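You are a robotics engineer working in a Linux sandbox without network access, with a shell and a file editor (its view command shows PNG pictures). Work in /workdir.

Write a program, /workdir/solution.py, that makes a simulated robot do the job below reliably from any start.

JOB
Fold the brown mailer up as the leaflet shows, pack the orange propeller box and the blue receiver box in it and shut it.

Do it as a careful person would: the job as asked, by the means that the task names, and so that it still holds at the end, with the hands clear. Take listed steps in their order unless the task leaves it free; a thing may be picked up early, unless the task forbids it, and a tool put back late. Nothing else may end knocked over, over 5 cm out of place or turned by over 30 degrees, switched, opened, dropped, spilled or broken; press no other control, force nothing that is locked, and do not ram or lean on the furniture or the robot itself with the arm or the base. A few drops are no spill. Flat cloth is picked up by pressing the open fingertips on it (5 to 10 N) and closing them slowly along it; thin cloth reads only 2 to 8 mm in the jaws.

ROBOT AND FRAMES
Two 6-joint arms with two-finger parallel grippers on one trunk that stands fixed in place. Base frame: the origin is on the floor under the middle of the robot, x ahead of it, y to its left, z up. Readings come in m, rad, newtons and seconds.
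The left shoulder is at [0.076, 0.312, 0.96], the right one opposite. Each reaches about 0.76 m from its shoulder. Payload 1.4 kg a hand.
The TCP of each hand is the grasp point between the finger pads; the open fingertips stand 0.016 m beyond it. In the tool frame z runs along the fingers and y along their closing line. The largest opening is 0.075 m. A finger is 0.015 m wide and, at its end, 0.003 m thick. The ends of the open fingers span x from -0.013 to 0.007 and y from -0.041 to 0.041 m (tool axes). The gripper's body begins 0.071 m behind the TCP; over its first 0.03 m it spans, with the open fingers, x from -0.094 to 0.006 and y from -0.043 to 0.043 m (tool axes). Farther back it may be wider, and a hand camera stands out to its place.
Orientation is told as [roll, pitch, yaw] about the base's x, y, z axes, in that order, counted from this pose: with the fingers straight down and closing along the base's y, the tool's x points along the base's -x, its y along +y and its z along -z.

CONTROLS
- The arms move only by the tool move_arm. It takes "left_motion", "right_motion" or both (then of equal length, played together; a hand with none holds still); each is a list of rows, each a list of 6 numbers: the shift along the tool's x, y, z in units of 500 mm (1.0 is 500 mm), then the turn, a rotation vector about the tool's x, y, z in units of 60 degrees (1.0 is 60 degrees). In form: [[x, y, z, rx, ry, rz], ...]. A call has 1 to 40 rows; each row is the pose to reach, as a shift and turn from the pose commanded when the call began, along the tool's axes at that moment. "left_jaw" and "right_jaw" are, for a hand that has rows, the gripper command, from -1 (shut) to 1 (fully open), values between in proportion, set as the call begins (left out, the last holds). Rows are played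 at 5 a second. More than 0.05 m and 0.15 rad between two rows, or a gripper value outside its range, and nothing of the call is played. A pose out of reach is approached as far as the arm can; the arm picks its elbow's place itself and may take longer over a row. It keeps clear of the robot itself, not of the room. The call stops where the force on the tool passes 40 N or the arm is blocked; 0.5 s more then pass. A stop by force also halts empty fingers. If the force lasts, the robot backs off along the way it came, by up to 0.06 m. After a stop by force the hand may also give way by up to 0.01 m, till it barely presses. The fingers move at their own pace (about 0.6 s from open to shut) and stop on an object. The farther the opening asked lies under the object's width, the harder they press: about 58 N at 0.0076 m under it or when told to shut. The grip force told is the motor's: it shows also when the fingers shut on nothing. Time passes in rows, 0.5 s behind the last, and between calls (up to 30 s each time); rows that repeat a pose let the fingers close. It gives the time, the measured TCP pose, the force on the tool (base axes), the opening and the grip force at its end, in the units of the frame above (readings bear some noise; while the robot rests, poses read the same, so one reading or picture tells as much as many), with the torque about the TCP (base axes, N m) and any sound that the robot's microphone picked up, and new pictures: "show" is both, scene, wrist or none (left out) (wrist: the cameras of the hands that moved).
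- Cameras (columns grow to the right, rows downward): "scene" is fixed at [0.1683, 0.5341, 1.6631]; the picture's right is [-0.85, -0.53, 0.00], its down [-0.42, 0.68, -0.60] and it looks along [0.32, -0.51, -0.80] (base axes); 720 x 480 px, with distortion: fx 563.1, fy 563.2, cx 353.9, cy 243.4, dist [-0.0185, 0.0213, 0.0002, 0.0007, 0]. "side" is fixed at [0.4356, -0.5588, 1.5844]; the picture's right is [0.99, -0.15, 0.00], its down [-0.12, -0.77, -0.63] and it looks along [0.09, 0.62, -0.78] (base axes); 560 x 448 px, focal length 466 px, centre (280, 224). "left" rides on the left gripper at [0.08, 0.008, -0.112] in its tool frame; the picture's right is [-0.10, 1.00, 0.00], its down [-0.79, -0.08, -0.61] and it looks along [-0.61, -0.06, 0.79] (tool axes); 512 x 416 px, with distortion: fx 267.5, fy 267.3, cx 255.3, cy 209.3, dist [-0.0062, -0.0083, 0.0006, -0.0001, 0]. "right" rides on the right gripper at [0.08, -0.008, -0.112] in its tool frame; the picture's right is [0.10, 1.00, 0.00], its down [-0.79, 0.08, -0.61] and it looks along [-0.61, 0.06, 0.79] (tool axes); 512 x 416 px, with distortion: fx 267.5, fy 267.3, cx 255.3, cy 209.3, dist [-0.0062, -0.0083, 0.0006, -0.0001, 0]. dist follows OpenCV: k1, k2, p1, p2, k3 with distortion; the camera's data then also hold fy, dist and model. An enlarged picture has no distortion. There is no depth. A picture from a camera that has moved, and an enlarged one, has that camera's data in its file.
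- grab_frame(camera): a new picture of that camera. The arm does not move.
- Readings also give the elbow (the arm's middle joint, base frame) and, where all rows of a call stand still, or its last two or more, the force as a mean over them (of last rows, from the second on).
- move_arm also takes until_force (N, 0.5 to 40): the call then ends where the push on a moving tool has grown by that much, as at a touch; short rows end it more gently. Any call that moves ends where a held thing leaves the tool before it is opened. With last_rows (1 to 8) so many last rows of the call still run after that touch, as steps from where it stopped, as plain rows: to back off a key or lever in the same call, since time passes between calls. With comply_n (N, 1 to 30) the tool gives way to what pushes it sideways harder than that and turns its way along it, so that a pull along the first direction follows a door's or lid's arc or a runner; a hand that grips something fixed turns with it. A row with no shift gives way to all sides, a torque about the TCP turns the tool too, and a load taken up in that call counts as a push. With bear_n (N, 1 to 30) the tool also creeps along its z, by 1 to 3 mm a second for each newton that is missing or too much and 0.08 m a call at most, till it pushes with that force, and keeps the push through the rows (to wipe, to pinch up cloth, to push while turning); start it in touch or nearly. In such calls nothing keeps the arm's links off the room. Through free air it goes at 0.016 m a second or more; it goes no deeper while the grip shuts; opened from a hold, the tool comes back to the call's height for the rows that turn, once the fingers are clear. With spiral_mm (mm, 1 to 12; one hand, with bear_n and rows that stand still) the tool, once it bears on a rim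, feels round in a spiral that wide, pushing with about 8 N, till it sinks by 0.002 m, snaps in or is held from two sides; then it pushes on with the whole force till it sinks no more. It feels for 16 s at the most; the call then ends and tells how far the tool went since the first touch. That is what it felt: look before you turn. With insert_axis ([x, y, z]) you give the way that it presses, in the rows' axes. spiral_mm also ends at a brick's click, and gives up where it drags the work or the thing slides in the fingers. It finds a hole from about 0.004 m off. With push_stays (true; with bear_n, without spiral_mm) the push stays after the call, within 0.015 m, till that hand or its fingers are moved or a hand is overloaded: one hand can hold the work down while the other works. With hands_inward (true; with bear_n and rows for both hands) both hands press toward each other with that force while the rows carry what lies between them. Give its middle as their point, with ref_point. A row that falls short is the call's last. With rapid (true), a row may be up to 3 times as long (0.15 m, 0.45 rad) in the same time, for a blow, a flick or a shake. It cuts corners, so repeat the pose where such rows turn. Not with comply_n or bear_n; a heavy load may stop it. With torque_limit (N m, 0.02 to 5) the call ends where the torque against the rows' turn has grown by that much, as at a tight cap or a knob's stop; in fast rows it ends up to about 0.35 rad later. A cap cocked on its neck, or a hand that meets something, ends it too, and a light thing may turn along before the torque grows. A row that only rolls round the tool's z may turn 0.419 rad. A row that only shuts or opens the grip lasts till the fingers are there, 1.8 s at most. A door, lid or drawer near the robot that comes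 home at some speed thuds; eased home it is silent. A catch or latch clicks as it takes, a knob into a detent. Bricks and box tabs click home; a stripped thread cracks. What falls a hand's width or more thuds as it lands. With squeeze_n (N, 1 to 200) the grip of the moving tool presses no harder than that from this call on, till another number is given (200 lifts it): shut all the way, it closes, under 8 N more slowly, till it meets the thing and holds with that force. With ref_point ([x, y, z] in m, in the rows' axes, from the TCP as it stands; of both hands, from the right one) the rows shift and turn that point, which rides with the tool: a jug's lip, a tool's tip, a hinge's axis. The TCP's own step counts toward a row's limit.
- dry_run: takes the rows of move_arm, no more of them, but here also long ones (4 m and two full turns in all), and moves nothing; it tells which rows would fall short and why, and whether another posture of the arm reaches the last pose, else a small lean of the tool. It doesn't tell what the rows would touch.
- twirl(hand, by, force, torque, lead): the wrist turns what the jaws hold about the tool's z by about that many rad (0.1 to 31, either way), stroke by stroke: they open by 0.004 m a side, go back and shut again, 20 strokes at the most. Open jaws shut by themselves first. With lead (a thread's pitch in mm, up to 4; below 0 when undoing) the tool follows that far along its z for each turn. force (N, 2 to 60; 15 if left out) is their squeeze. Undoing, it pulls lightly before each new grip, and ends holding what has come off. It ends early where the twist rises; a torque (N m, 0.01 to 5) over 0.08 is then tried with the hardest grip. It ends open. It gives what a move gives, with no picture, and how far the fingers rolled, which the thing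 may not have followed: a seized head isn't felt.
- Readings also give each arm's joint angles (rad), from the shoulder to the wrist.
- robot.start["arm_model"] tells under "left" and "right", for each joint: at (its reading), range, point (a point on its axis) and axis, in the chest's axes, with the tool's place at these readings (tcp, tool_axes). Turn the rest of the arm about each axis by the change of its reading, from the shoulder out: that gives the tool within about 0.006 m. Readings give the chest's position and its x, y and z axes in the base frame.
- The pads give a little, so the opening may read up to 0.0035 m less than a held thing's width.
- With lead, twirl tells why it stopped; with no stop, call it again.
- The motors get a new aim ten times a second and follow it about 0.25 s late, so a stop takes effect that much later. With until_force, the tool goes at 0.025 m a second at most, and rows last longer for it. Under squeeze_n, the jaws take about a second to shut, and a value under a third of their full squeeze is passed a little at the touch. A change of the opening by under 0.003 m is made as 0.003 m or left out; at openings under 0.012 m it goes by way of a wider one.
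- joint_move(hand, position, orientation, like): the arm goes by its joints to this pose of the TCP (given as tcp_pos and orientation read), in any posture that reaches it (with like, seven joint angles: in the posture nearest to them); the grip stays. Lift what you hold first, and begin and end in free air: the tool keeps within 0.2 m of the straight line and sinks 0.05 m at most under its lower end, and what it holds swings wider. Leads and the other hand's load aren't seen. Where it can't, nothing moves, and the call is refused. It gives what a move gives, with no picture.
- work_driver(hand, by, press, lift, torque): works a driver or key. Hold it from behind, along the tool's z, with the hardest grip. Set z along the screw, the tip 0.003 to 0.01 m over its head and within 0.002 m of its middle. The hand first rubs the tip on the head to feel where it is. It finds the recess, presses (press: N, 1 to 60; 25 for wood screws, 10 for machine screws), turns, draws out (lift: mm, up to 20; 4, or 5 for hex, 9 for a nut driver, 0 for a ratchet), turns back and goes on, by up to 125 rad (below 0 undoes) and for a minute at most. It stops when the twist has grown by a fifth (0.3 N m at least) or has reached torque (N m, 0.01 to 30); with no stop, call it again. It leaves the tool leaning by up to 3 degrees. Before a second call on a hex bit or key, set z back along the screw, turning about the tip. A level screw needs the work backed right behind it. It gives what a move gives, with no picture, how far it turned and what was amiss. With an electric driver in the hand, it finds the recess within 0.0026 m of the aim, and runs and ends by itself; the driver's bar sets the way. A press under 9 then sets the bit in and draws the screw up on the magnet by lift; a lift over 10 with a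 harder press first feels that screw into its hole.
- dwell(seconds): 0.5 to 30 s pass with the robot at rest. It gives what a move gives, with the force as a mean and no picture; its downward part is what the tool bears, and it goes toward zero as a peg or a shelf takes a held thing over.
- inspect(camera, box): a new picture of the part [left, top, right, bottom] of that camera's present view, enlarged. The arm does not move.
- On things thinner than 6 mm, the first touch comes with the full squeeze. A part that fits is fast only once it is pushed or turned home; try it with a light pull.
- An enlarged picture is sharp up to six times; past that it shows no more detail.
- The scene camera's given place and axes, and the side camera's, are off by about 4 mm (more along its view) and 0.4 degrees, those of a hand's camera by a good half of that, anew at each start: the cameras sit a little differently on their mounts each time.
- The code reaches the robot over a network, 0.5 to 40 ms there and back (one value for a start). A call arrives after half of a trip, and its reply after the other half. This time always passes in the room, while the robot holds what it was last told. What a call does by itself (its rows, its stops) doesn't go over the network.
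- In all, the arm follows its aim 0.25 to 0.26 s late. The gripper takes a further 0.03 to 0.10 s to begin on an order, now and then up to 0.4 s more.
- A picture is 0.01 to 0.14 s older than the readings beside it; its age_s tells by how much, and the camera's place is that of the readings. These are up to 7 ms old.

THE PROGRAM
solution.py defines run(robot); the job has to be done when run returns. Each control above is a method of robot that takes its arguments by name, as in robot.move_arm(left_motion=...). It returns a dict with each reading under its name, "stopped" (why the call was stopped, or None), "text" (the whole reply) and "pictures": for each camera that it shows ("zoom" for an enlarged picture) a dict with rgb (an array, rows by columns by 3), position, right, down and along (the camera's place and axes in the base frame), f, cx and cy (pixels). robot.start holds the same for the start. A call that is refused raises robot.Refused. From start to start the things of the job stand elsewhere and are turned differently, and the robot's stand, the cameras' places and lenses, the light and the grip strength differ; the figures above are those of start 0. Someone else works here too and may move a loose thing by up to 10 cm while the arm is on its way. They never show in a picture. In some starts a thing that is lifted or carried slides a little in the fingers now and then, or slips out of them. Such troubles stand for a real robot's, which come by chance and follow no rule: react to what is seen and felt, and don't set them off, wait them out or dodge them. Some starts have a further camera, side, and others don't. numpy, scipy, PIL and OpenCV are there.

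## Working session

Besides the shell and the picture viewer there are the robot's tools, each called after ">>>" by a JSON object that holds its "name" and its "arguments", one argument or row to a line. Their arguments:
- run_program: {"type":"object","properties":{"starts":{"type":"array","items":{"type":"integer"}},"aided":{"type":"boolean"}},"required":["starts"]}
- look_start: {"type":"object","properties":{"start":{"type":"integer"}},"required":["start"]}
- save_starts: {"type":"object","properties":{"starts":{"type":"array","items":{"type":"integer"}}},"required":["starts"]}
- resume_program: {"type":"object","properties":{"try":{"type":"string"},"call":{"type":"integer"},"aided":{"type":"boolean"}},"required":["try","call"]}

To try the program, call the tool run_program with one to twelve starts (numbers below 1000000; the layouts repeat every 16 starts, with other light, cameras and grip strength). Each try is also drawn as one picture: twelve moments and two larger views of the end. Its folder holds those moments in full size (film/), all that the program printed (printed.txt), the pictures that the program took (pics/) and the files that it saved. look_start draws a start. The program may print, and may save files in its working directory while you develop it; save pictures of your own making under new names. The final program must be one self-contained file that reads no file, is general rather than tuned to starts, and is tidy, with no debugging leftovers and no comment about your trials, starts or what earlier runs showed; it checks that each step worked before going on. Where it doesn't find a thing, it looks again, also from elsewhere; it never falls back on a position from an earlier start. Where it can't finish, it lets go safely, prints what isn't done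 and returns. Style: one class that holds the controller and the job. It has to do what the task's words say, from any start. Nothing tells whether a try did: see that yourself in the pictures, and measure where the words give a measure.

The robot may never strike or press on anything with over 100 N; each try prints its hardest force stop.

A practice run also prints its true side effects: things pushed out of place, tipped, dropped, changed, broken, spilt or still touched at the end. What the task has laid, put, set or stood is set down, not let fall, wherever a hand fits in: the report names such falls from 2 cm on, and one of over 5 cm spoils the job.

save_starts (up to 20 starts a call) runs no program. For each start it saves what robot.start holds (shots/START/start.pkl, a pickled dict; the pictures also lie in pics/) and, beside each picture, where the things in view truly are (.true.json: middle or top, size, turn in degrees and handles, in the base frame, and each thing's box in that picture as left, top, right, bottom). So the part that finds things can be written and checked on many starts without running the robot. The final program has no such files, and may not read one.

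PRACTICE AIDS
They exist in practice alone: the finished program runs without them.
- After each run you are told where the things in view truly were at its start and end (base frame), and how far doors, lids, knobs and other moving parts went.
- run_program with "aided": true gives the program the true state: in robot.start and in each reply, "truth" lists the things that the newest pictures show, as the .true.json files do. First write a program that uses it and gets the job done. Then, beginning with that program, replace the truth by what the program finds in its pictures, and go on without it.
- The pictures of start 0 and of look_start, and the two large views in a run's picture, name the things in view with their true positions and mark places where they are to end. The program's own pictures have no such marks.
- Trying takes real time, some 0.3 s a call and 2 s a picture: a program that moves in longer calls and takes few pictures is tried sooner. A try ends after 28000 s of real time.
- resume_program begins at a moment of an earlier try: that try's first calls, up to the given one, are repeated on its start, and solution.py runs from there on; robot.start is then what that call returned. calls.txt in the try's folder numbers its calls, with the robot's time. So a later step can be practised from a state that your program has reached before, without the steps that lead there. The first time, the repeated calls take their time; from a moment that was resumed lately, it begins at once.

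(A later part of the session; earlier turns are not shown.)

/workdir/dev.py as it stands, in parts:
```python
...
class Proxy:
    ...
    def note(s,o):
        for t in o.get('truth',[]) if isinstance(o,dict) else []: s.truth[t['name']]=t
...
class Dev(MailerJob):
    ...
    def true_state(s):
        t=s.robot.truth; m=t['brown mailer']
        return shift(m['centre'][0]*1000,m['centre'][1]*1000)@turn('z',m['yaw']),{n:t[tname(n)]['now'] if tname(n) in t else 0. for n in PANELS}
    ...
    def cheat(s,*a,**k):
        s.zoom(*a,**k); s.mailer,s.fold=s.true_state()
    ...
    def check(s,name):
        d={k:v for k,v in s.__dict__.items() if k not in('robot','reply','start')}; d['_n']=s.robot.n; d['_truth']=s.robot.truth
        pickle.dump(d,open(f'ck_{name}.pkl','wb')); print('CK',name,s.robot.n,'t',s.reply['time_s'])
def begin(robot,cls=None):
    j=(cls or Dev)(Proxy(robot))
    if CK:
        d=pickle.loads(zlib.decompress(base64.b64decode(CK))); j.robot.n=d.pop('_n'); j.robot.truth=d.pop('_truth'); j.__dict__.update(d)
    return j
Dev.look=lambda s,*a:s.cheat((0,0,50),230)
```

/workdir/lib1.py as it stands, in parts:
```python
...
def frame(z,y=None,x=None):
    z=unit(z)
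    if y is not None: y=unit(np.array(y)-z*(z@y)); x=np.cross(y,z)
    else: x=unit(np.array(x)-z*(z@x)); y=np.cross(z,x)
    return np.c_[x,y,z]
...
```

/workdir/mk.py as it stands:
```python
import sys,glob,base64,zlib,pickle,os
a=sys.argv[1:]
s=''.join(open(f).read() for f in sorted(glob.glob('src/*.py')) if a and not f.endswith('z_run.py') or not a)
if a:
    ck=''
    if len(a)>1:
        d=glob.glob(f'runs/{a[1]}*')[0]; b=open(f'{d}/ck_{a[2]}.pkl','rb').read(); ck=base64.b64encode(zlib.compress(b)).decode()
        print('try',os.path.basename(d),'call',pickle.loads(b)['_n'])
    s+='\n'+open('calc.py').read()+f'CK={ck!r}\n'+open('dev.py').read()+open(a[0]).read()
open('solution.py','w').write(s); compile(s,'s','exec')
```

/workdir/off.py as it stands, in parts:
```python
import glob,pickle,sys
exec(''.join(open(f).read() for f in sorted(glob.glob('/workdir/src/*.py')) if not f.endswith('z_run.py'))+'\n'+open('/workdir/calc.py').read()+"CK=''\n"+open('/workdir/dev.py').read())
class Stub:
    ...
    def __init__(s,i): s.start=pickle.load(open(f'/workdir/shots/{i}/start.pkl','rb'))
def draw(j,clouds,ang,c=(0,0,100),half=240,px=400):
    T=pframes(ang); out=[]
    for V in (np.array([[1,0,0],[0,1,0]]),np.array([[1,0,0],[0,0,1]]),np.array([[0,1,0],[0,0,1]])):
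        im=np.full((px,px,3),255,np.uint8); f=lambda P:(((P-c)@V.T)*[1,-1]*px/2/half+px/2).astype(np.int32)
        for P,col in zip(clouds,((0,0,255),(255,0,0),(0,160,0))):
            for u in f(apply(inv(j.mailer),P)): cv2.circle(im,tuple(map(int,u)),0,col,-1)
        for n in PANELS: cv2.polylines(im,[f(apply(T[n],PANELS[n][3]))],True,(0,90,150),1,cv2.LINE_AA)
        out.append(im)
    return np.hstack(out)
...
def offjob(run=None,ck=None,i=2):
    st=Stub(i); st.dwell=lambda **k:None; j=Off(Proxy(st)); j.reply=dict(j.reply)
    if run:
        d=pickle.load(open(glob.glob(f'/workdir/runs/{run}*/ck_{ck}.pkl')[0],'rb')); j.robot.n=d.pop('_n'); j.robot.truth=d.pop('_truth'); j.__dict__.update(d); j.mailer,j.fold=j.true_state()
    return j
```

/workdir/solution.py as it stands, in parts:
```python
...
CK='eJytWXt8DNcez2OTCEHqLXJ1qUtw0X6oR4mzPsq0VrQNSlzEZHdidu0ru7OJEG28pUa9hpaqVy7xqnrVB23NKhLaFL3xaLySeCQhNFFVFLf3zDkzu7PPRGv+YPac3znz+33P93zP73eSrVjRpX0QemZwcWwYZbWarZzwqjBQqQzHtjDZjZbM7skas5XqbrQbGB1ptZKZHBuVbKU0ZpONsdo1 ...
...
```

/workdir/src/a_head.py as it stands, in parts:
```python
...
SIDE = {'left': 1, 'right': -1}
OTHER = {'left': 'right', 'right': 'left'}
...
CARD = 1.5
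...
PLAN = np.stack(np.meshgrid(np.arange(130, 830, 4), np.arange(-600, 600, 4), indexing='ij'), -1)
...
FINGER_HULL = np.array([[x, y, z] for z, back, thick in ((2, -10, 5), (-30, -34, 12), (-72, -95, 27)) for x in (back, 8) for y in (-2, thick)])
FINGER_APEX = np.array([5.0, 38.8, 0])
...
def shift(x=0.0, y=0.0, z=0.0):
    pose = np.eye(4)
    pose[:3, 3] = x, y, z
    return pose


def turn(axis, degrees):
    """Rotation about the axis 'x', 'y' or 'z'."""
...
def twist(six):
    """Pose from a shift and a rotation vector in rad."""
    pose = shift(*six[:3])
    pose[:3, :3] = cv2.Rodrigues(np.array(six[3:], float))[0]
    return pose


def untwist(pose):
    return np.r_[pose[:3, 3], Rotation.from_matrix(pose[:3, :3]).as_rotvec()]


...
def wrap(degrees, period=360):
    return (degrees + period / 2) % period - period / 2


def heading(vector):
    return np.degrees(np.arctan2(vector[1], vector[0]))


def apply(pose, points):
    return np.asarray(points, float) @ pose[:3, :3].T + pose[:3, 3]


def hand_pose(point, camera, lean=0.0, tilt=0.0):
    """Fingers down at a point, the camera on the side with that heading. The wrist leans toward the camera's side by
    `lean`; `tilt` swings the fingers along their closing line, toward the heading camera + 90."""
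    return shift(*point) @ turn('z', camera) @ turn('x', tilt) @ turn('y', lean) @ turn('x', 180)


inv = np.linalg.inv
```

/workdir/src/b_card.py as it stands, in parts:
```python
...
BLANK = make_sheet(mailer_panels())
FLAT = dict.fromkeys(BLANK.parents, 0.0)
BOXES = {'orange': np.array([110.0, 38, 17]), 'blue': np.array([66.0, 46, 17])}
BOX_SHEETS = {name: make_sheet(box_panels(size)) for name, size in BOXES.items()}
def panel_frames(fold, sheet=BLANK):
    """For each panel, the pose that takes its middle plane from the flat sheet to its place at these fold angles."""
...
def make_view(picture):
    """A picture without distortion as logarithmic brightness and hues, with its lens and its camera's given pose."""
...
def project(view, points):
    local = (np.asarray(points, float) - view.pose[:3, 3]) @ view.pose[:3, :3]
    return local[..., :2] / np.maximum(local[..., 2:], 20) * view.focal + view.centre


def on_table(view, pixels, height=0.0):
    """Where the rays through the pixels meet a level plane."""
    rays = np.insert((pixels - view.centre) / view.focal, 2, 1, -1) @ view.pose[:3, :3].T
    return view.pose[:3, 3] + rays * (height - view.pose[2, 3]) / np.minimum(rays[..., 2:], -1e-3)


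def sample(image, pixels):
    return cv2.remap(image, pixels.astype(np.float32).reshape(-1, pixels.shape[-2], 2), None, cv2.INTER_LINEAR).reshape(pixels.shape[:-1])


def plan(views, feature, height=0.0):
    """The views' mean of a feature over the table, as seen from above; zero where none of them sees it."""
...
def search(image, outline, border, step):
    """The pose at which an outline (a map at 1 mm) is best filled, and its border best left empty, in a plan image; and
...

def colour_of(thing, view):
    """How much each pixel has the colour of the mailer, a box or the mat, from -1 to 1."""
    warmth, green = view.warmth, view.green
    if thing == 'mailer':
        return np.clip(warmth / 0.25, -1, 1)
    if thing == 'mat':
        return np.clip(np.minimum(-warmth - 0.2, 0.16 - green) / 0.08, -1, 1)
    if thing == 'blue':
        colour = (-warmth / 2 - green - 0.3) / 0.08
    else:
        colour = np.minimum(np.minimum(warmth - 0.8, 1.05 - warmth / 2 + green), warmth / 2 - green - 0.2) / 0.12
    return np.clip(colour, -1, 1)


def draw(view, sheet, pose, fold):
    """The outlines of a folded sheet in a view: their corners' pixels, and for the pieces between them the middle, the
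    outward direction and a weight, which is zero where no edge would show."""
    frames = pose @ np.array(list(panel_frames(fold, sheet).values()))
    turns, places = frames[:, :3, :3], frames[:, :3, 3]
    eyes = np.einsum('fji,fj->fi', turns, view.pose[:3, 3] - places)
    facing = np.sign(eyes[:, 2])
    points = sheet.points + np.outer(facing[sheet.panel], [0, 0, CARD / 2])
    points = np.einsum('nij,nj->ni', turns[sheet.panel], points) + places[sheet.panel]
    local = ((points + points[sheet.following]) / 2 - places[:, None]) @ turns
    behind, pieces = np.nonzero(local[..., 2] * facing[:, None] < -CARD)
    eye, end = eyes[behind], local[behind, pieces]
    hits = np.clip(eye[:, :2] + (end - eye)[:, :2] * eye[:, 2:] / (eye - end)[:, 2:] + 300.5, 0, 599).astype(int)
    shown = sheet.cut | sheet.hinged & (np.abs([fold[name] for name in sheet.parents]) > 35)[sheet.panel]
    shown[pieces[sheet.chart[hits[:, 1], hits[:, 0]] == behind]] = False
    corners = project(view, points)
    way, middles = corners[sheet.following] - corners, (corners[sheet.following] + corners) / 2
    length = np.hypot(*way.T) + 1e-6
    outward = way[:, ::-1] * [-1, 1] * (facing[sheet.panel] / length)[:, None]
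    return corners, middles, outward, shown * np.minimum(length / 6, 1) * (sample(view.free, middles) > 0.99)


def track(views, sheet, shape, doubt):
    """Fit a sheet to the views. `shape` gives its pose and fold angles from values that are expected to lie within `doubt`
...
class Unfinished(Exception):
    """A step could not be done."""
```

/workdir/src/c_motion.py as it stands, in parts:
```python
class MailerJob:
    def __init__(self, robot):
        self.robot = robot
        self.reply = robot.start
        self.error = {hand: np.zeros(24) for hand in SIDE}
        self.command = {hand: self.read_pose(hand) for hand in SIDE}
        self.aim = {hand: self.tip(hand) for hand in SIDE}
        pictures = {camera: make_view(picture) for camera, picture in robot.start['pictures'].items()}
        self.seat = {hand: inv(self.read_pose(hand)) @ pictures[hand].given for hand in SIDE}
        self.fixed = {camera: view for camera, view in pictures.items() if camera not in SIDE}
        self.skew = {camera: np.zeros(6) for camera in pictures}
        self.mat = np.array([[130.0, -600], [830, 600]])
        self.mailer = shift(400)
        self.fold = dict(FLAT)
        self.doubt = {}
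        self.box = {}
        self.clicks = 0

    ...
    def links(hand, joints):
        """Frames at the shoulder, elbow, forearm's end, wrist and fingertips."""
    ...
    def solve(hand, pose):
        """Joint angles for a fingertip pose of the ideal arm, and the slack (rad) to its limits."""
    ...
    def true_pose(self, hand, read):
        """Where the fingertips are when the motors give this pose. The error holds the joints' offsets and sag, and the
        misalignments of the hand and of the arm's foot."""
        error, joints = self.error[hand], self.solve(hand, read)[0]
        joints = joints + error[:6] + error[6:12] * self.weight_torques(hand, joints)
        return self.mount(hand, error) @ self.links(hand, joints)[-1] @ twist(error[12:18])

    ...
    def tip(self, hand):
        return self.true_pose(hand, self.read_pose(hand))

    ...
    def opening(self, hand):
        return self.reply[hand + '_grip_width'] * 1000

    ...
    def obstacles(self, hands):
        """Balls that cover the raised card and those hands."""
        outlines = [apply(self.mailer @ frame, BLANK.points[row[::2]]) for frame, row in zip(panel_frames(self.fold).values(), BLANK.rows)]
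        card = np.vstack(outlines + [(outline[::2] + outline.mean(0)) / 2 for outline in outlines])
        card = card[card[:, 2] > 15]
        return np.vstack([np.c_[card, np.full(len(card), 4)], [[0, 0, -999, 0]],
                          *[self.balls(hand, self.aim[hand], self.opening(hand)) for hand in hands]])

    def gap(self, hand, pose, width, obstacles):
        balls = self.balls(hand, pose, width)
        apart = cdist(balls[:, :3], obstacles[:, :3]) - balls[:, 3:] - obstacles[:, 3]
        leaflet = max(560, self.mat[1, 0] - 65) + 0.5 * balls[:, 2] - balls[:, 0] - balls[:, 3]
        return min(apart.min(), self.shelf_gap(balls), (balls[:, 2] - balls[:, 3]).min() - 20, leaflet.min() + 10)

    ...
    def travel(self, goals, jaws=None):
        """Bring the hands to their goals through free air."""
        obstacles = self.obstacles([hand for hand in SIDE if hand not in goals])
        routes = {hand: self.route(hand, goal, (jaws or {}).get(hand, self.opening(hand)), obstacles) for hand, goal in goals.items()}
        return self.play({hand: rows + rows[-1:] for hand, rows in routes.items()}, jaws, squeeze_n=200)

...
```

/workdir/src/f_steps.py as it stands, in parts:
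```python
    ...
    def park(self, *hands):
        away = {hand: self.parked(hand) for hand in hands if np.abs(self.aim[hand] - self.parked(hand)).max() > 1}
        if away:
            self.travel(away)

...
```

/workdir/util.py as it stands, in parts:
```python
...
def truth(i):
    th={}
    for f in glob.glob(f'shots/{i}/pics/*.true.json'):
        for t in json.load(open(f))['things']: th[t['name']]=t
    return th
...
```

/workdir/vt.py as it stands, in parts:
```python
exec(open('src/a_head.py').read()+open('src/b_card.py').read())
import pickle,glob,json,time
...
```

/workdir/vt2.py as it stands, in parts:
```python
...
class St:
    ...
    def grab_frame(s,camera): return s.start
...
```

View /workdir/v/a.png

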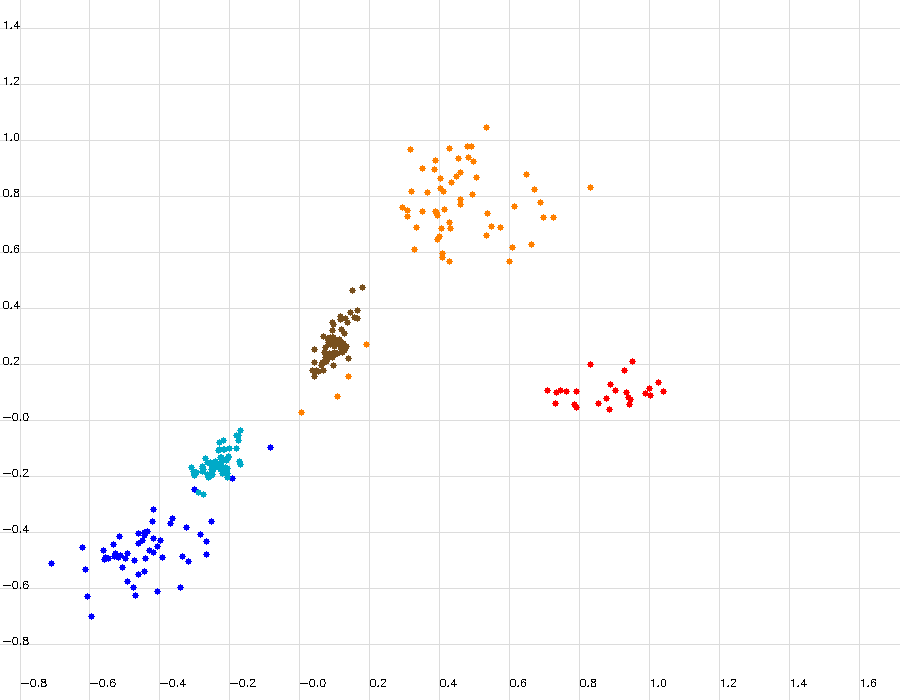

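```bash
cd /workdir; python - <<'E'
def sub(f,a,b):
    s=open(f).read(); assert s.count(a)>=1,(f,a); open(f,'w').write(s.replace(a,b))
s=open('src/b_card.py').read(); a=s.index('def colour_of'); b=s.index('def draw(view')
open('src/b_card.py','w').write(s[:a]+'''def colour_of(thing, view):
    """How much each pixel has the colour of the mailer, the mat or a box, from -1 to 1."""
    red_over_green, green_over_blue = view.warmth / 2 - view.green, view.warmth / 2 + view.green
    margins = {'mailer': [view.warmth / 0.25],
               'mat': [(-view.warmth - 0.15) / 0.08, (0.03 - green_over_blue) / 0.05],
               'blue': [(-green_over_blue - 0.3) / 0.08],
               'orange': [(red_over_green - 0.22) / 0.08, (green_over_blue - 0.4) / 0.12]}
    return np.clip(np.min(margins[thing], 0), -1, 1)


def finger_apex(image, guess):
    """The topmost point of the dark finger near a pixel."""
    left, top = np.round(guess).astype(int) - 20
    patch = cv2.resize(image[top:top + 44, left:left + 41], None, fx=4, fy=4, interpolation=cv2.INTER_CUBIC)
    labels = cv2.connectedComponents(np.uint8(patch < np.percentile(patch, [3, 55]).mean()))[1]
    rows, columns = np.nonzero(labels == np.bincount(labels[labels > 0]).argmax())
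    end = rows < rows.min() + 16
    return np.array([columns[end].mean() - 1.5, rows.min() - 2]) / 4 + [left, top]


'''+s[b:])
E
cat > src/d_vision.py <<'E'

    # ---------------------------------------------------------------- seeing

    def camera_pose(self, camera, given):
        if camera in SIDE:
            given = self.true_pose(camera, given @ inv(self.seat[camera])) @ self.seat[camera]
        return given @ twist(self.skew[camera])

    def mask_arms(self, camera, view):
        view.camera, view.pose, view.free = camera, self.camera_pose(camera, view.given), np.ones_like(view.light)
        for hand in SIDE:
            pose, width = self.tip(hand), self.opening(hand)
            if hand == camera:
                view.free[int(0.72 * len(view.free)):] = 0
                for side in (1, -1):
                    corners = project(view, apply(pose, (FINGER_HULL + [0, width / 2, 0]) * [1, side, 1]))
                    cv2.fillConvexPoly(view.free, cv2.convexHull(corners.astype(np.int32)), 0)
                continue
            upper_arm = [frame[:3, 3] for frame in self.links(hand, self.solve(hand, pose)[0])[:2]]
            balls = np.vstack([self.balls(hand, pose, width), np.c_[np.linspace(*upper_arm, 6), np.full(6, 52)]])
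            depths = (balls[:, :3] - view.pose[:3, 3]) @ view.pose[:3, 2]
            for pixel, radius, depth in zip(project(view, balls[:, :3]), balls[:, 3] + 9, depths):
                if depth > radius:
                    cv2.circle(view.free, pixel.astype(int).tolist(), int(radius * view.focal[0] / depth), 0, -1)
        return view

    def outline(self):
        frames = panel_frames(self.fold).values()
        return [apply(self.mailer @ frame, BLANK.points[row[::2]]) for frame, row in zip(frames, BLANK.rows)]

    def in_sight(self, camera):
        """The share of the mailer that no arm hides from a fixed camera."""
        view = self.mask_arms(camera, self.fixed[camera])
        return sample(view.free, project(view, np.vstack(self.outline()))).mean()

    def see(self, camera, margin=None):
        """A new view. With a margin, that of a fixed camera is enlarged to the mailer and so much around it."""
        if margin and camera in self.fixed:
            view, points = self.fixed[camera], np.vstack(self.outline())
            pixels = np.vstack([project(view, points + margin * step) for step in np.vstack([np.eye(3), -np.eye(3)])])
            box = np.clip([pixels.min(0), pixels.max(0)], 0, view.free.shape[::-1]).astype(int)
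            if np.ptp(box, axis=0).min() > 40:
                return self.mask_arms(camera, make_view(self.robot.inspect(camera=camera, box=box.ravel().tolist())['pictures']['zoom']))
        return self.mask_arms(camera, make_view(self.robot.grab_frame(camera=camera)['pictures'][camera]))

    def paint(self, views, thing):
        """Prepare the views for tracking a thing. The wood around the mat has the colour of the card, so it tells nothing."""
        for view in views:
            view.colour = view.match = colour_of(thing, view)
            if thing == 'mailer':
                behind = on_table(view, np.dstack(np.indices(view.free.shape)[::-1]))[..., :2]
                on_mat = ((behind > self.mat[0] + 8) & (behind < self.mat[1] - 8)).all(-1)
                view.match = np.where(on_mat, view.colour, np.minimum(view.colour, 0))
            else:
                size = int(8 * view.focal[0] / view.pose[2, 3]) | 1
                view.colour = view.match = cv2.morphologyEx(view.colour, cv2.MORPH_CLOSE, np.ones((size, size)))
        return views

    def surveys(self):
        """Views of the whole table, again and again with the hands in other places."""
        for x, y, camera in ((300, 330, 150), (390, 190, 170), (330, 400, 180), (420, 260, 120)):
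            self.travel({hand: hand_pose([x, y * side, 165], camera * side, 14) for hand, side in SIDE.items()}, dict.fromkeys(SIDE, 75))
            yield [self.see(camera) for camera in self.skew]

    def find_mat(self, views):
        blue = np.uint8(plan(views, lambda view: colour_of('mat', view)) > 0.3)
        _, labels, stats, _ = cv2.connectedComponentsWithStats(cv2.morphologyEx(blue, cv2.MORPH_OPEN, np.ones((5, 5))))
        points = PLAN[(labels > 0) & (stats[labels, cv2.CC_STAT_AREA] > 500)]
        if len(points) > 2000:
            self.mat = np.percentile(points, [0.3, 99.7], axis=0)
        return len(points) > 2000

    def find_blank(self):
        """Find the mat and the flat blank with the fixed cameras."""
        views = []
        for survey in self.surveys():
            views += [view for view in survey if view.camera in self.fixed]
            if self.find_mat(views):
                self.mailer, score = search(plan(self.paint(views, 'mailer'), lambda view: view.match), BLANK.chart >= 0, 16, 4)
                if score > 0.5:
                    return
        raise Unfinished('the flat mailer is not to be seen')

    def find_box(self, name, views):
        """Look for a box in the views. Tells whether it was found."""
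        def fit(guess):
            def shape(values):
                return guess @ shift(*values[:2], BOXES[name][2] - CARD) @ turn('z', values[2]), dict.fromkeys(sheet.parents, -90)

            values, _, found = track(near, sheet, shape, np.array([8, 8, 8.0]))
            return found, shift(z=CARD - BOXES[name][2]) @ shape(values)[0]

        sheet = BOX_SHEETS[name]
        guess, score = search(plan(self.paint(views, name), lambda view: view.match, BOXES[name][2]), sheet.chart == 0, 12, 10)
        near = [view for view in views if sample(view.free, project(view, guess[None, :3, 3]))[0] > 0.99]
        if score < 0.3 or not near:
            return False
        found, self.box[name] = max(fit(guess), fit(guess @ turn('z', 90)), key=lambda choice: choice[0])
        self.note('box', name, score, found)
        return found > 0.3

    def locate(self, name):
        if not any(self.find_box(name, views) for views in self.surveys()):
            raise Unfinished(f'the {name} box is not to be seen')

    def expect(self, panel, angle, doubt):
        self.fold[panel], self.doubt[panel] = angle, doubt

    def fit_mailer(self, views, stray):
        def shape(values):
            fold = {panel: self.fold[panel] + value for panel, value in zip(self.doubt, values[3:])}
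            return self.mailer @ shift(*values[:2]) @ turn('z', values[2]), {**self.fold, **fold}

        values, _, found = track(self.paint(views, 'mailer'), BLANK, shape, np.array([stray, stray, stray / 2.5, *self.doubt.values()]))
        return found, *shape(values)

    def look(self, *hands):
        """Measure the mailer's pose and its loose creases with the fixed cameras and those of these hands."""
        for stray in (8, 45):
            views = [self.see(camera, 3 * stray) for camera in (*hands, *self.fixed) if camera in SIDE or self.in_sight(camera) > 0.2]
            found, pose, fold = self.fit_mailer(views, stray)
            self.note('look', views, stray, found, pose, fold)
            if found > 0.35:
                self.mailer, self.fold, self.doubt = pose, fold, dict.fromkeys(self.doubt, 4.0)
                return
        raise Unfinished('the mailer is not to be seen')

    # ---------------------------------------------------------------- calibration

    def viewpoints(self, hand, count):
        """Poses from which a hand's camera sees the blank, with the joints spread as widely as they can be."""
        side, middle, obstacles = SIDE[hand], apply(self.mailer, [0, 48, 0]), self.obstacles([OTHER[hand]])
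        poses = [hand_pose(middle + [x, y * side, 0], camera * side, lean, tilt) @ shift(25, 0, -back)
                 for x, y, back in ((-70, 0, 150), (-10, 70, 130), (-10, -20, 170)) for camera in range(60, 241, 30)
                 for lean in (-12, 12, 38) for tilt in (-42, -20, 0, 20, 42)]
        poses = [pose for pose in poses if self.solve(hand, pose)[1] > 0.15 and self.gap(hand, pose, 75, obstacles) > 40]
        joints = np.array([self.solve(hand, pose)[0] for pose in poses]) * [2, 1.5, 1.5, 1, 1, 0.6]
        chosen = [joints[:, 5].argmin()]
        while len(chosen) < count:
            chosen.append(cdist(joints, joints[chosen]).min(1).argmax())
        return [poses[index] for index in sorted(chosen, key=lambda index: joints[index, 5])]

    def sight_blank(self, view):
        """The flat blank's pose before a camera, and the weights of that measurement; None if it is not clearly seen."""
        def shape(values):
            return self.mailer @ twist(values / scale), FLAT

        scale = np.repeat([1, 180 / np.pi], 3)
        values, information, found = track(self.paint([view], 'mailer'), BLANK, shape, np.array([20, 20, 14, 2.5, 2.5, 4]))
        spread = (inv(information) + np.diag(np.repeat([0.5, 0.15], 3) ** 2)) / np.outer(scale, scale)
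        self.note('sight', view, found, values)
        return (view, inv(view.pose) @ shape(values)[0], inv(np.linalg.cholesky(spread))) if found > 0.35 else None

    def adjust(self, sights, apexes):
        """Fit the errors of both arms and all cameras to the sights of the blank. Returns the share that agrees."""
        def take_on(values):
            values = values * doubt
            self.mailer = blank @ shift(*values[:2]) @ turn('z', values[2])
            self.error = dict(zip(SIDE, values[3:51].reshape(2, 24)))
            self.skew = dict(zip(self.skew, values[51:].reshape(-1, 6)))

        def misses(values):
            take_on(values)
            poses = [weights @ untwist(inv(self.camera_pose(view.camera, view.given) @ seen) @ self.mailer) for view, seen, weights in sights]
            tips = [apply(inv(self.seat[hand] @ twist(self.skew[hand])), FINGER_APEX * [[1, -1, 1], [1, 1, 1]]) for hand in apexes]
            return np.r_[np.ravel(poses), np.ravel([tip[:, :2] / tip[:, 2:] - rays for tip, rays in zip(tips, apexes.values())]) / 0.002, values]

        arm = np.repeat([0.05, 0.01, 1.0, 0.005, 10, 0.02], [6, 6, 3, 3, 3, 3])
        cameras = [np.repeat([2.3, 0.0045] if camera in SIDE else [5, 0.008], 3) for camera in self.skew]
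        blank, doubt = self.mailer, np.concatenate([[15, 15, 3], arm, arm, *cameras])
        values = np.zeros(len(doubt))
        for loss in ('soft_l1', 'cauchy'):
            values = least_squares(misses, values, loss=loss, f_scale=2.5, max_nfev=8).x
        return np.mean(np.linalg.norm(misses(values)[:6 * len(sights)].reshape(-1, 6), axis=1) < 7)

    def calibrate(self):
        """Measure the arms and the cameras against the flat blank. Tells whether the measurements agree."""
        sights, apexes, clearest = [], {}, dict.fromkeys(self.fixed, 0.3)
        for hand in SIDE:
            self.park(OTHER[hand])
            views = []
            for pose in self.viewpoints(hand, 11):
                self.travel({hand: pose}, {hand: 75})
                views.append(self.see(hand))
                for camera in self.fixed:
                    if self.in_sight(camera) > clearest[camera] + 0.15:
                        clearest[camera] = self.in_sight(camera)
                        sights.append(self.sight_blank(self.see(camera, 45)))
            sights += map(self.sight_blank, views)
            view, backdrop = views[-1], np.percentile([np.exp(view.light) for view in views], 75, axis=0)
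            guesses = project(view, apply(self.tip(hand), FINGER_APEX * [[1, -1, 1], [1, 1, 1]]))
            apexes[hand] = (np.array([finger_apex(backdrop, guess) for guess in guesses]) - view.centre) / view.focal
        sights = [sight for sight in sights if sight]
        self.note('cal', sights, apexes)
        agreeing = self.adjust(sights, apexes)
        self.aim = {hand: self.true_pose(hand, self.command[hand]) for hand in SIDE}
        return agreeing > 0.8 and min(sum(view.camera == hand for view, *_ in sights) for hand in SIDE) >= 7
E
python - <<'E'
def sub(f,a,b):
    s=open(f).read(); assert s.count(a)>=1,(f,a); open(f,'w').write(s.replace(a,b))
sub('/workdir/src/c_motion.py',"""        outlines = [apply(self.mailer @ frame, BLANK.points[row[::2]]) for frame, row in zip(panel_frames(self.fold).values(), BLANK.rows)]
        card = np.vstack(outlines + [(outline[::2] + outline.mean(0)) / 2 for outline in outlines])
""","""        card = np.vstack([np.vstack([outline, (outline[::2] + outline.mean(0)) / 2]) for outline in self.outline()])
""")
sub('/workdir/dev.py',"Dev.look=lambda s,*a:s.cheat((0,0,50),230)\n","""def _strip(v): return SimpleNamespace(**{k:x for k,x in v.__dict__.items() if k in('camera','given','pose','focal','centre','call')})
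def _see(s,*a):
    v=MailerJob.see(s,*a); v.call=s.robot.n; return v
def _note(s,kind,*a):
    t=s.robot.truth
    if kind=='box':
        name,score,found=a; k={'orange':'orange propeller box','blue':'blue receiver box'}[name]; o=[]
        if k in t: o=[s.box[name][:2,3]-np.array(t[k]['centre'][:2])*1000,round(wrap(heading(s.box[name][:,0])-t[k]['yaw'],180))]
        print(s.robot.n,'box',name,'%.2f %.2f'%(score,found),*o)
    if kind=='sight': s.__dict__.setdefault('_q',[]).append(f'{a[0].camera[:2]}{a[1]*100:.0f}')
    if kind=='cal':
        print(*s._q); s._q=[]
        pickle.dump(dict(sights=[(_strip(v),p,w) for v,p,w in a[0]],apexes=a[1],mailer=s.mailer,mat=s.mat,seat=s.seat,skew=s.skew,truth=t),open('cal_%d.pkl'%s.robot.n,'wb'))
    if kind=='look':
        views,stray,found,pose,fold=a; o=[]
        d={k:v for k,v in s.__dict__.items() if k not in('robot','fixed')}; d['reply']={k:v for k,v in s.reply.items() if k not in('pictures','truth','text')}
        pickle.dump(dict(state=d,views=[_strip(v) for v in views],stray=stray,truth=t),open('look_%d.pkl'%s.robot.n,'wb'))
        if 'brown mailer' in t:
            M,f=s.true_state(); D=inv(M)@pose; e={n:round(fold[n]-f[n]) for n in f if abs(fold[n]-f[n])>3.5}
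            o=[D[:2,3],round(heading(D[:,0])),e or '']
        if not getattr(s,'QUIET',0) or found<.4 or o and (o[2] or np.abs(o[0]).max()>2.5): print(s.robot.n,'look',''.join(v.camera[1] for v in views),'%.2f'%found,*o)
Dev.see=_see; Dev.note=_note
""")
sub('/workdir/dev.py',"if k not in('robot','reply','start')}","if k not in('robot','reply','start','fixed')}; d['_fixed']={c:_strip(v) for c,v in s.fixed.items()}; d['_shape']={c:v.free.shape for c,v in s.fixed.items()}")
sub('/workdir/dev.py',"""    j=(cls or Dev)(Proxy(robot))
    if CK:
        d=pickle.loads(zlib.decompress(base64.b64decode(CK))); j.robot.n=d.pop('_n'); j.robot.truth=d.pop('_truth'); j.__dict__.update(d)
    return j""","""    if not CK: return (cls or Dev)(Proxy(robot))
    j=object.__new__(cls or Dev); j.robot=Proxy(robot); j.reply=robot.start; restore(j,pickle.loads(zlib.decompress(base64.b64decode(CK)))); return j
def restore(j,d):
    j.robot.n=d.pop('_n'); j.robot.truth=d.pop('_truth'); j.fixed=d.pop('_fixed'); last=d.pop('_reply')
    if 'left_tcp_pos' not in j.reply: j.reply=last
    for c,sh in d.pop('_shape').items(): j.fixed[c].light=j.fixed[c].free=np.ones(sh,np.float32)
    j.__dict__.update(d)""")
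sub('/workdir/dev.py',"d['_n']=s.robot.n;","d['_n']=s.robot.n; d['_reply']={k:v for k,v in s.reply.items() if k not in('pictures','truth','text')};")
sub('/workdir/off.py',"j.robot.n=d.pop('_n'); j.robot.truth=d.pop('_truth'); j.__dict__.update(d); j.mailer,j.fold=j.true_state()","j.reply={}; restore(j,d)")
sub('/workdir/off.py',"def draw(j,","def drawj(j,")
E
cat > t.py <<'E'
exec(open('off.py').read())
from util import truth
import time
for i in (0,3,9,14):
    j=offjob(i=i); m=truth(i)['brown mailer']; j.mailer=shift(*np.array(m['centre'][:2])*1000)@turn('z',m['yaw']); j.mat=np.array([[200,-400],[620,300]])
    j.park('left','right')
    for h in SIDE:
        t=time.time(); j.park(OTHER[h]); P=j.viewpoints(h,11); J=np.array([j.solve(h,p)[0] for p in P]); 
        for p in P: j.travel({h:p},{h:75})
        print(i,h,J.min(0),J.max(0),'z',round(min(p[2,3] for p in P)),round(time.time()-t,1))
E
python t.py
```

```text
0 left [-0.1  0.2  0.8 -0.1  0.8 -1.9] [0.9 1.  2.4 1.4 2.3 1.8] z 91 0.7
0 right [ 0.3  0.2  0.9 -0.2  0.8 -1.8] [0.9 1.1 2.4 1.3 2.3 1.9] z 82 0.8
3 left [ 0.1 -0.1  1.3  0.3  0.8 -1.8] [1.  0.9 2.4 1.4 1.8 1.8] z 98 0.6
3 right [ 0.1 -0.1  1.2  0.5  0.8 -1.9] [1.  0.8 2.4 1.4 1.8 1.5] z 91 0.7
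9 left [ 0.5  0.4  0.8 -0.2  0.8 -1.6] [1.1 1.1 2.1 1.1 2.2 1.8] z 82 0.6
9 right [-0.3 -0.1  1.  -0.3  0.9 -1.9] [0.9 0.9 2.7 1.4 2.3 1.5] z 87 0.8
14 left [ 0.4  0.5  0.8 -0.1  0.9 -1.5] [1.  1.1 2.  1.  2.1 1.8] z 82 0.6
14 right [-0.4  0.   1.1 -0.4  0.9 -1.9] [0.9 0.9 2.7 1.3 2.3 1.4] z 82 0.9
```

```bash
cd /workdir; cat > x.py <<'E'
def run(robot):
    j=begin(robot); t=time.process_time()
    j.find_blank(); M=j.true_state()[0]; print(j.mat.ravel().round(),(inv(M)@j.mailer)[:2,3])
    print(j.calibrate(),j.robot.n,j.reply['time_s'],round(time.process_time()-t)); print((inv(M)@j.mailer)[:2,3])
    j.check('cal')
    for n in BOXES: j.locate(n)
    j.look('left','right')
E
python mk.py x.py
```

```text
(no output)
```

>>> {"name": "run_program", "arguments": {
  "starts": [0,1,2,3],
  "aided": true
}}

```text
start 0: the program ran to its end; ended at 117 s after 68 calls; force stops 0; side effects: none; picture: runs/066_start0/film.png
truly, at the start (base frame, m): brown mailer middle [0.483, 0.06, 0.741], turned -116.0 degrees; orange propeller box middle [0.571, 0.349, 0.748], turned -163.0 degrees; brown mailer inside top [0.487, 0.058, 0.742], turned -116.0 degrees; blue receiver box middle [0.527, -0.27, 0.748], turned 140.0 degrees; brown mailer right inner wall middle [0.406, -0.098, 0.741], turned to -0.0 degrees (shut 90.0, open 0.0); brown mailer right wall top middle [0.419, -0.071, 0.741], turned to -0.0 degrees (shut 90.0, open 0.0); brown mailer right front ear middle [0.367, -0.001, 0.741], turned to -0.0 degrees (shut 90.0, open 0.0); brown mailer right outer wall middle [0.433, -0.043, 0.741], turned to -0.0 degrees (shut 90.0, open 0.0); brown mailer right back ear middle [0.507, -0.069, 0.741], turned to 0.0 degrees (shut 90.0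, open 0.0); brown mailer front wall middle [0.412, 0.095, 0.741], turned to 0.0 degrees (shut 90.0, open 0.0); brown mailer right lid wing middle [0.583, -0.098, 0.741], turned to 0.0 degrees (shut 90.0, open 0.0); brown mailer back wall middle [0.555, 0.025, 0.741], turned to -0.0 degrees (shut 90.0, open 0.0); brown mailer left front ear middle [0.46, 0.189, 0.741], turned to -0.0 degrees (shut 90.0, open 0.0); brown mailer lid middle [0.625, -0.009, 0.741], turned to -0.0 degrees (shut 90.0, open 0.0); arm middle [0.505, 0.706, 0.763], turned -140.0 degrees; brown mailer left outer wall middle [0.533, 0.163, 0.741], turned to -0.0 degrees (shut 90.0, open 0.0)
truly, at the end (base frame, m): brown mailer middle [0.483, 0.06, 0.741], turned -116.0 degrees; orange propeller box middle [0.571, 0.349, 0.748], turned -163.0 degrees; brown mailer inside top [0.487, 0.058, 0.742], turned -116.0 degrees; blue receiver box middle [0.527, -0.27, 0.748], turned 140.0 degrees; quadcopter motor middle [0.434, -0.42, 0.754], turned 30.0 degrees; quadcopter motor middle [0.434, -0.485, 0.754], turned -50.0 degrees; brown mailer left front ear middle [0.46, 0.189, 0.741], turned to -0.0 degrees (shut 90.0, open 0.0); yellow flight battery middle [0.509, -0.415, 0.75], turned -78.0 degrees; brown mailer right inner wall middle [0.406, -0.098, 0.741], turned to -0.0 degrees (shut 90.0, open 0.0); brown mailer front wall middle [0.412, 0.095, 0.741], turned to 0.0 degrees (shut 90.0, open 0.0); brown mailer left wall top middle [0.547, 0.191, 0.741], turned to -0.0 degrees (shut 90.0, open 0.0); brown mailer left inner wall middle [0.56, 0.218, 0.741], turned to -0.0 degrees (shut 90.0, open 0.0); orange propeller middle [0.589, -0.415, 0.768], turned -95.0 degrees; brown mailer right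 wall top middle [0.419, -0.071, 0.741], turned to -0.0 degrees (shut 90.0, open 0.0); brown mailer left outer wall middle [0.533, 0.163, 0.741], turned to -0.0 degrees (shut 90.0, open 0.0); scrap tray middle [0.569, 0.495, 0.755], turned -90.0 degrees
truly, parts that move: brown mailer right inner wall turns from 90 (shut) to 0 (open) degrees: -0 at the start, -0 to -0 on the way, -0 at the end; brown mailer right wall top turns from 90 (shut) to 0 (open) degrees: -0 at the start, -0 to -0 on the way, -0 at the end; brown mailer right front ear turns from 90 (shut) to 0 (open) degrees: -0 at the start, -0 to -0 on the way, -0 at the end; brown mailer right outer wall turns from 90 (shut) to 0 (open) degrees: -0 at the start, -0 to -0 on the way, -0 at the end; brown mailer right back ear turns from 90 (shut) to 0 (open) degrees: 0 at the start, 0 to 0 on the way, 0 at the end; brown mailer front wall turns from 90 (shut) to 0 (open) degrees: 0 at the start, 0 to 0 on the way, 0 at the end; brown mailer right lid wing turns from 90 (shut) to 0 (open) degrees: 0 at the start, 0 to 0 on the way, 0 at the end; brown mailer back wall turns from 90 (shut) to 0 (open) degrees: -0 at the start, -0 to -0 on the way, -0 at the end
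[ 378. -284.  790.  392.] [-3.1  6.3]
sc77 si76 sc77 le72 le74 le67 le72 le70 le71 le71 le75 le69 le77 le73 ri61 ri72 ri67 ri60 ri66 ri75 ri76 ri75 ri59 ri69 ri66
True 54 99.3 13
[-2.2  2.8]
CK cal 54 t 99.3
59 box orange 0.62 0.42 [ 7.1 -0.3] 0
64 box blue 0.59 0.51 [3.1 0.7] 1
68 look eici 0.64 [-2.1  2.9] 0

start 1: the program ran to its end; ended at 121 s after 74 calls; force stops 0; side effects: none; picture: runs/066_start1/film.png
truly, at the start (base frame, m): brown mailer middle [0.324, -0.042, 0.741], turned -89.0 degrees; orange propeller box middle [0.477, 0.256, 0.748], turned -166.0 degrees; brown mailer inside top [0.328, -0.042, 0.742], turned -89.0 degrees; blue receiver box middle [0.359, -0.35, 0.748], turned -15.0 degrees; brown mailer right outer wall middle [0.327, -0.157, 0.741], turned to -0.0 degrees (shut 90.0, open 0.0); brown mailer right front ear middle [0.249, -0.149, 0.741], turned to -0.0 degrees (shut 90.0, open 0.0); brown mailer right wall top middle [0.327, -0.187, 0.741], turned to -0.0 degrees (shut 90.0, open 0.0); brown mailer right inner wall middle [0.328, -0.217, 0.741], turned to -0.0 degrees (shut 90.0, open 0.0); brown mailer left front ear middle [0.244, 0.062, 0.741], turned to -0.0 degrees (shut 90.0, open 0.0); brown mailer left outer wall middle [0.321, 0.072, 0.741], turned to -0.0 degrees (shut 90.0, open 0.0); brown mailer left wall top middle [0.321, 0.103, 0.741], turned to -0.0 degrees (shut 90.0, open 0.0); brown mailer right back ear middle [0.404, -0.146, 0.741], turned to 0.0 degrees (shut 90.0, open 0.0); brown mailer front wall middle [0.245, -0.044, 0.741], turned to 0.0 degrees (shut 90.0, open 0.0); brown mailer left inner wall middle [0.32, 0.133, 0.741], turned to -0.0 degrees (shut 90.0,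 open 0.0); brown mailer left back ear middle [0.399, 0.065, 0.741], turned to 0.0 degrees (shut 90.0, open 0.0); brown mailer back wall middle [0.404, -0.04, 0.741], turned to -0.0 degrees (shut 90.0, open 0.0)
truly, at the end (base frame, m): brown mailer middle [0.324, -0.042, 0.741], turned -89.0 degrees; orange propeller box middle [0.477, 0.256, 0.748], turned -166.0 degrees; brown mailer inside top [0.328, -0.042, 0.742], turned -89.0 degrees; blue receiver box middle [0.359, -0.35, 0.748], turned -15.0 degrees; brown mailer right inner wall middle [0.328, -0.217, 0.741], turned to -0.0 degrees (shut 90.0, open 0.0); quadcopter motor middle [0.284, -0.47, 0.754], turned 30.0 degrees; yellow flight battery middle [0.359, -0.465, 0.75], turned -78.0 degrees; brown mailer right wall top middle [0.327, -0.187, 0.741], turned to -0.0 degrees (shut 90.0, open 0.0); scrap tray middle [0.419, 0.445, 0.755], turned -90.0 degrees; orange propeller middle [0.439, -0.465, 0.768], turned -95.0 degrees; brown mailer right outer wall middle [0.327, -0.157, 0.741], turned to -0.0 degrees (shut 90.0, open 0.0); brown mailer right front ear middle [0.249, -0.149, 0.741], turned to -0.0 degrees (shut 90.0, open 0.0); quadcopter motor middle [0.284, -0.535, 0.754], turned -50.0 degrees; brown mailer left inner wall middle [0.32, 0.133, 0.741], turned to -0.0 degrees (shut 90.0, open 0.0); brown mailer right back ear middle [0.404, -0.146, 0.741], turned to 0.0 degrees (shut 90.0, open 0.0); blue propeller middle [0.494, -0.465, 0.768], turned -92.0 degrees
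truly, parts that move: brown mailer right outer wall turns from 90 (shut) to 0 (open) degrees: -0 at the start, -0 to -0 on the way, -0 at the end; brown mailer right front ear turns from 90 (shut) to 0 (open) degrees: -0 at the start, -0 to -0 on the way, -0 at the end; brown mailer right wall top turns from 90 (shut) to 0 (open) degrees: -0 at the start, -0 to -0 on the way, -0 at the end; brown mailer right inner wall turns from 90 (shut) to 0 (open) degrees: -0 at the start, -0 to -0 on the way, -0 at the end; brown mailer left front ear turns from 90 (shut) to 0 (open) degrees: -0 at the start, -0 to -0 on the way, -0 at the end; brown mailer left outer wall turns from 90 (shut) to 0 (open) degrees: -0 at the start, -0 to -0 on the way, -0 at the end; brown mailer left wall top turns from 90 (shut) to 0 (open) degrees: -0 at the start, -0 to -0 on the way, -0 at the end; brown mailer right back ear turns from 90 (shut) to 0 (open) degrees: 0 at the start, 0 to 0 on the way, 0 at the end
[ 230. -364.  642.  336.] [-2.1 -6. ]
sc76 si79 si80 le73 le76 le74 le74 le80 le74 le77 le74 le71 le74 le76 sc80 ri72 ri77 ri79 ri72 ri75 ri77 ri72 ri72 ri75 ri28 ri75
True 60 101.5 15
[-1.8  2. ]
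CK cal 60 t 101.5
65 box orange 0.50 0.50 [4.  2.2] -1
70 box blue 0.50 0.46 [4.  2.7] 1
74 look eici 0.66 [-1.8  2. ] 0

start 2: the program ran to its end; ended at 121 s after 68 calls; force stops 0; side effects: none; picture: runs/066_start2/film.png
truly, at the start (base frame, m): brown mailer middle [0.392, -0.06, 0.741], turned -84.0 degrees; orange propeller box middle [0.579, 0.179, 0.748], turned 143.0 degrees; brown mailer inside top [0.396, -0.06, 0.742], turned -84.0 degrees; blue receiver box middle [0.53, -0.328, 0.748], turned -76.0 degrees; arm middle [0.406, 0.555, 0.763], turned -140.0 degrees; gold thumb nut middle [0.459, 0.546, 0.768], turned -90.0 degrees; top deck middle [0.459, 0.6, 0.766], turned -90.0 degrees; carbon bottom plate middle [0.459, 0.6, 0.754], turned -90.0 degrees; scrap tray middle [0.469, 0.345, 0.755], turned -90.0 degrees; arm middle [0.512, 0.555, 0.763], turned -40.0 degrees; arm middle [0.406, 0.645, 0.763], turned 140.0 degrees; gold thumb nut middle [0.459, 0.654, 0.768], turned -90.0 degrees; quadcopter motor middle [0.334, -0.57, 0.754], turned 30.0 degrees; quadcopter motor middle [0.334, -0.635, 0.754], turned -50.0 degrees; yellow flight battery middle [0.409, -0.565, 0.75], turned -78.0 degrees; arm middle [0.512, 0.645, 0.763], turned 40.0 degrees
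truly, at the end (base frame, m): brown mailer middle [0.392, -0.06, 0.741], turned -84.0 degrees; orange propeller box middle [0.579, 0.179, 0.748], turned 143.0 degrees; brown mailer inside top [0.396, -0.06, 0.742], turned -84.0 degrees; blue receiver box middle [0.53, -0.328, 0.748], turned -76.0 degrees; brown mailer right inner wall middle [0.41, -0.235, 0.741], turned to -0.0 degrees (shut 90.0, open 0.0); brown mailer right front ear middle [0.326, -0.173, 0.741], turned to -0.0 degrees (shut 90.0, open 0.0); brown mailer right wall top middle [0.407, -0.205, 0.741], turned to -0.0 degrees (shut 90.0, open 0.0); scrap tray middle [0.469, 0.345, 0.755], turned -90.0 degrees; brown mailer right outer wall middle [0.404, -0.174, 0.741], turned to -0.0 degrees (shut 90.0, open 0.0); arm middle [0.406, 0.555, 0.763], turned -140.0 degrees; brown mailer left inner wall middle [0.373, 0.114, 0.741], turned to -0.0 degrees (shut 90.0, open 0.0); quadcopter motor middle [0.334, -0.57, 0.754], turned 30.0 degrees; brown mailer right back ear middle [0.48, -0.157, 0.741], turned to 0.0 degrees (shut 90.0, open 0.0); gold thumb nut middle [0.459, 0.546, 0.768], turned -90.0 degrees; yellow flight battery middle [0.409, -0.565, 0.75], turned -78.0 degrees; brown mailer left wall top middle [0.376, 0.084, 0.741], turned to -0.0 degrees (shut 90.0, open 0.0)
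truly, parts that move: brown mailer right inner wall turns from 90 (shut) to 0 (open) degrees: -0 at the start, -0 to -0 on the way, -0 at the end; brown mailer right front ear turns from 90 (shut) to 0 (open) degrees: -0 at the start, -0 to -0 on the way, -0 at the end; brown mailer right wall top turns from 90 (shut) to 0 (open) degrees: -0 at the start, -0 to -0 on the way, -0 at the end; brown mailer right outer wall turns from 90 (shut) to 0 (open) degrees: -0 at the start, -0 to -0 on the way, -0 at the end; brown mailer left inner wall turns from 90 (shut) to 0 (open) degrees: -0 at the start, -0 to -0 on the way, -0 at the end; brown mailer right back ear turns from 90 (shut) to 0 (open) degrees: 0 at the start, 0 to 0 on the way, 0 at the end; brown mailer left wall top turns from 90 (shut) to 0 (open) degrees: -0 at the start, -0 to -0 on the way, -0 at the end; brown mailer left back ear turns from 90 (shut) to 0 (open) degrees: 0 at the start, 0 to 0 on the way, 0 at the end
[ 270. -432.  686.  240.] [-12.1  -0.7]
sc79 si71 si76 le71 le77 le77 le73 le75 le73 le72 le74 le71 le71 le75 ri72 ri71 ri64 ri68 ri71 ri71 ri64 ri69 ri68 ri68 ri67
True 54 103.2 14
[-0.3 -3.3]
CK cal 54 t 103.2
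59 box orange 0.48 0.40 [-4.1  2.3] 0
64 box blue 0.56 0.57 [-4.5  0.4] 2
68 look eici 0.58 [-0.5 -3.4] 0

start 3: the program ran to its end; ended at 116 s after 70 calls; force stops 0; side effects: none; picture: runs/066_start3/film.png
truly, at the start (base frame, m): brown mailer middle [0.299, 0.006, 0.741], turned -110.0 degrees; orange propeller box middle [0.519, 0.227, 0.748], turned 118.0 degrees; brown mailer inside top [0.302, 0.005, 0.742], turned -110.0 degrees; blue receiver box middle [0.321, -0.282, 0.748], turned 29.0 degrees; scrap tray middle [0.369, 0.495, 0.755], turned -90.0 degrees; gold thumb nut middle [0.359, 0.696, 0.768], turned -90.0 degrees; arm middle [0.305, 0.705, 0.763], turned -140.0 degrees; brown mailer right back ear middle [0.336, -0.119, 0.741], turned to 0.0 degrees (shut 90.0, open 0.0); brown mailer right outer wall middle [0.26, -0.102, 0.741], turned to -0.0 degrees (shut 90.0, open 0.0); brown mailer right wall top middle [0.25, -0.131, 0.741], turned to -0.0 degrees (shut 90.0, open 0.0); arm middle [0.412, 0.705, 0.763], turned -40.0 degrees; brown mailer right inner wall middle [0.24, -0.159, 0.741], turned to -0.0 degrees (shut 90.0, open 0.0); brown mailer right lid wing middle [0.415, -0.14, 0.741], turned to 0.0 degrees (shut 90.0, open 0.0); brown mailer back wall middle [0.374, -0.021, 0.741], turned to -0.0 degrees (shut 90.0, open 0.0); top deck middle [0.359, 0.75, 0.766], turned -90.0 degrees; brown mailer right front ear middle [0.19, -0.067, 0.741], turned to -0.0 degrees (shut 90.0, open 0.0)
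truly, at the end (base frame, m): brown mailer middle [0.299, 0.006, 0.741], turned -110.0 degrees; orange propeller box middle [0.519, 0.227, 0.748], turned 118.0 degrees; brown mailer inside top [0.302, 0.005, 0.742], turned -110.0 degrees; blue receiver box middle [0.321, -0.282, 0.748], turned 29.0 degrees; yellow flight battery middle [0.309, -0.415, 0.75], turned -78.0 degrees; orange propeller middle [0.389, -0.415, 0.768], turned -95.0 degrees; quadcopter motor middle [0.234, -0.42, 0.754], turned 30.0 degrees; blue propeller middle [0.444, -0.415, 0.768], turned -92.0 degrees; quadcopter motor middle [0.234, -0.485, 0.754], turned -50.0 degrees; long peg board middle [0.444, -0.415, 0.755], turned -90.0 degrees; scrap tray middle [0.369, 0.495, 0.755], turned -90.0 degrees; brown mailer left inner wall middle [0.358, 0.171, 0.741], turned to -0.0 degrees (shut 90.0, open 0.0); white aerial middle [0.499, -0.415, 0.79], turned -90.0 degrees; brown mailer right inner wall middle [0.24, -0.159, 0.741], turned to -0.0 degrees (shut 90.0, open 0.0); brown mailer left wall top middle [0.348, 0.143, 0.741], turned to -0.0 degrees (shut 90.0, open 0.0); brown mailer left front ear middle [0.261, 0.132, 0.741], turned to -0.0 degrees (shut 90.0, open 0.0)
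truly, parts that move: brown mailer right back ear turns from 90 (shut) to 0 (open) degrees: 0 at the start, 0 to 0 on the way, 0 at the end; brown mailer right outer wall turns from 90 (shut) to 0 (open) degrees: -0 at the start, -0 to -0 on the way, -0 at the end; brown mailer right wall top turns from 90 (shut) to 0 (open) degrees: -0 at the start, -0 to -0 on the way, -0 at the end; brown mailer right inner wall turns from 90 (shut) to 0 (open) degrees: -0 at the start, -0 to -0 on the way, -0 at the end; brown mailer right lid wing turns from 90 (shut) to 0 (open) degrees: 0 at the start, 0 to 0 on the way, 0 at the end; brown mailer back wall turns from 90 (shut) to 0 (open) degrees: -0 at the start, -0 to -0 on the way, -0 at the end; brown mailer right front ear turns from 90 (shut) to 0 (open) degrees: -0 at the start, -0 to -0 on the way, -0 at the end; brown mailer left inner wall turns from 90 (shut) to 0 (open) degrees: -0 at the start, -0 to -0 on the way, -0 at the end
[ 174. -312.  582.  388.] [ 7.3 -2.6]
sc80 si75 sc80 sc79 le74 le73 le67 le73 le69 le73 le69 le74 le74 le77 le70 si76 ri65 ri62 ri68 ri69 ri71 ri64 ri69 ri69 ri71 ri69 ri70
True 56 96.4 16
[1.2 0.9]
CK cal 56 t 96.4
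61 box orange 0.65 0.45 [ 1.  -3.7] 0
66 box blue 0.48 0.46 [ 0.5 -1.2] -1
70 look eici 0.76 [1.2 0.8] 0
```

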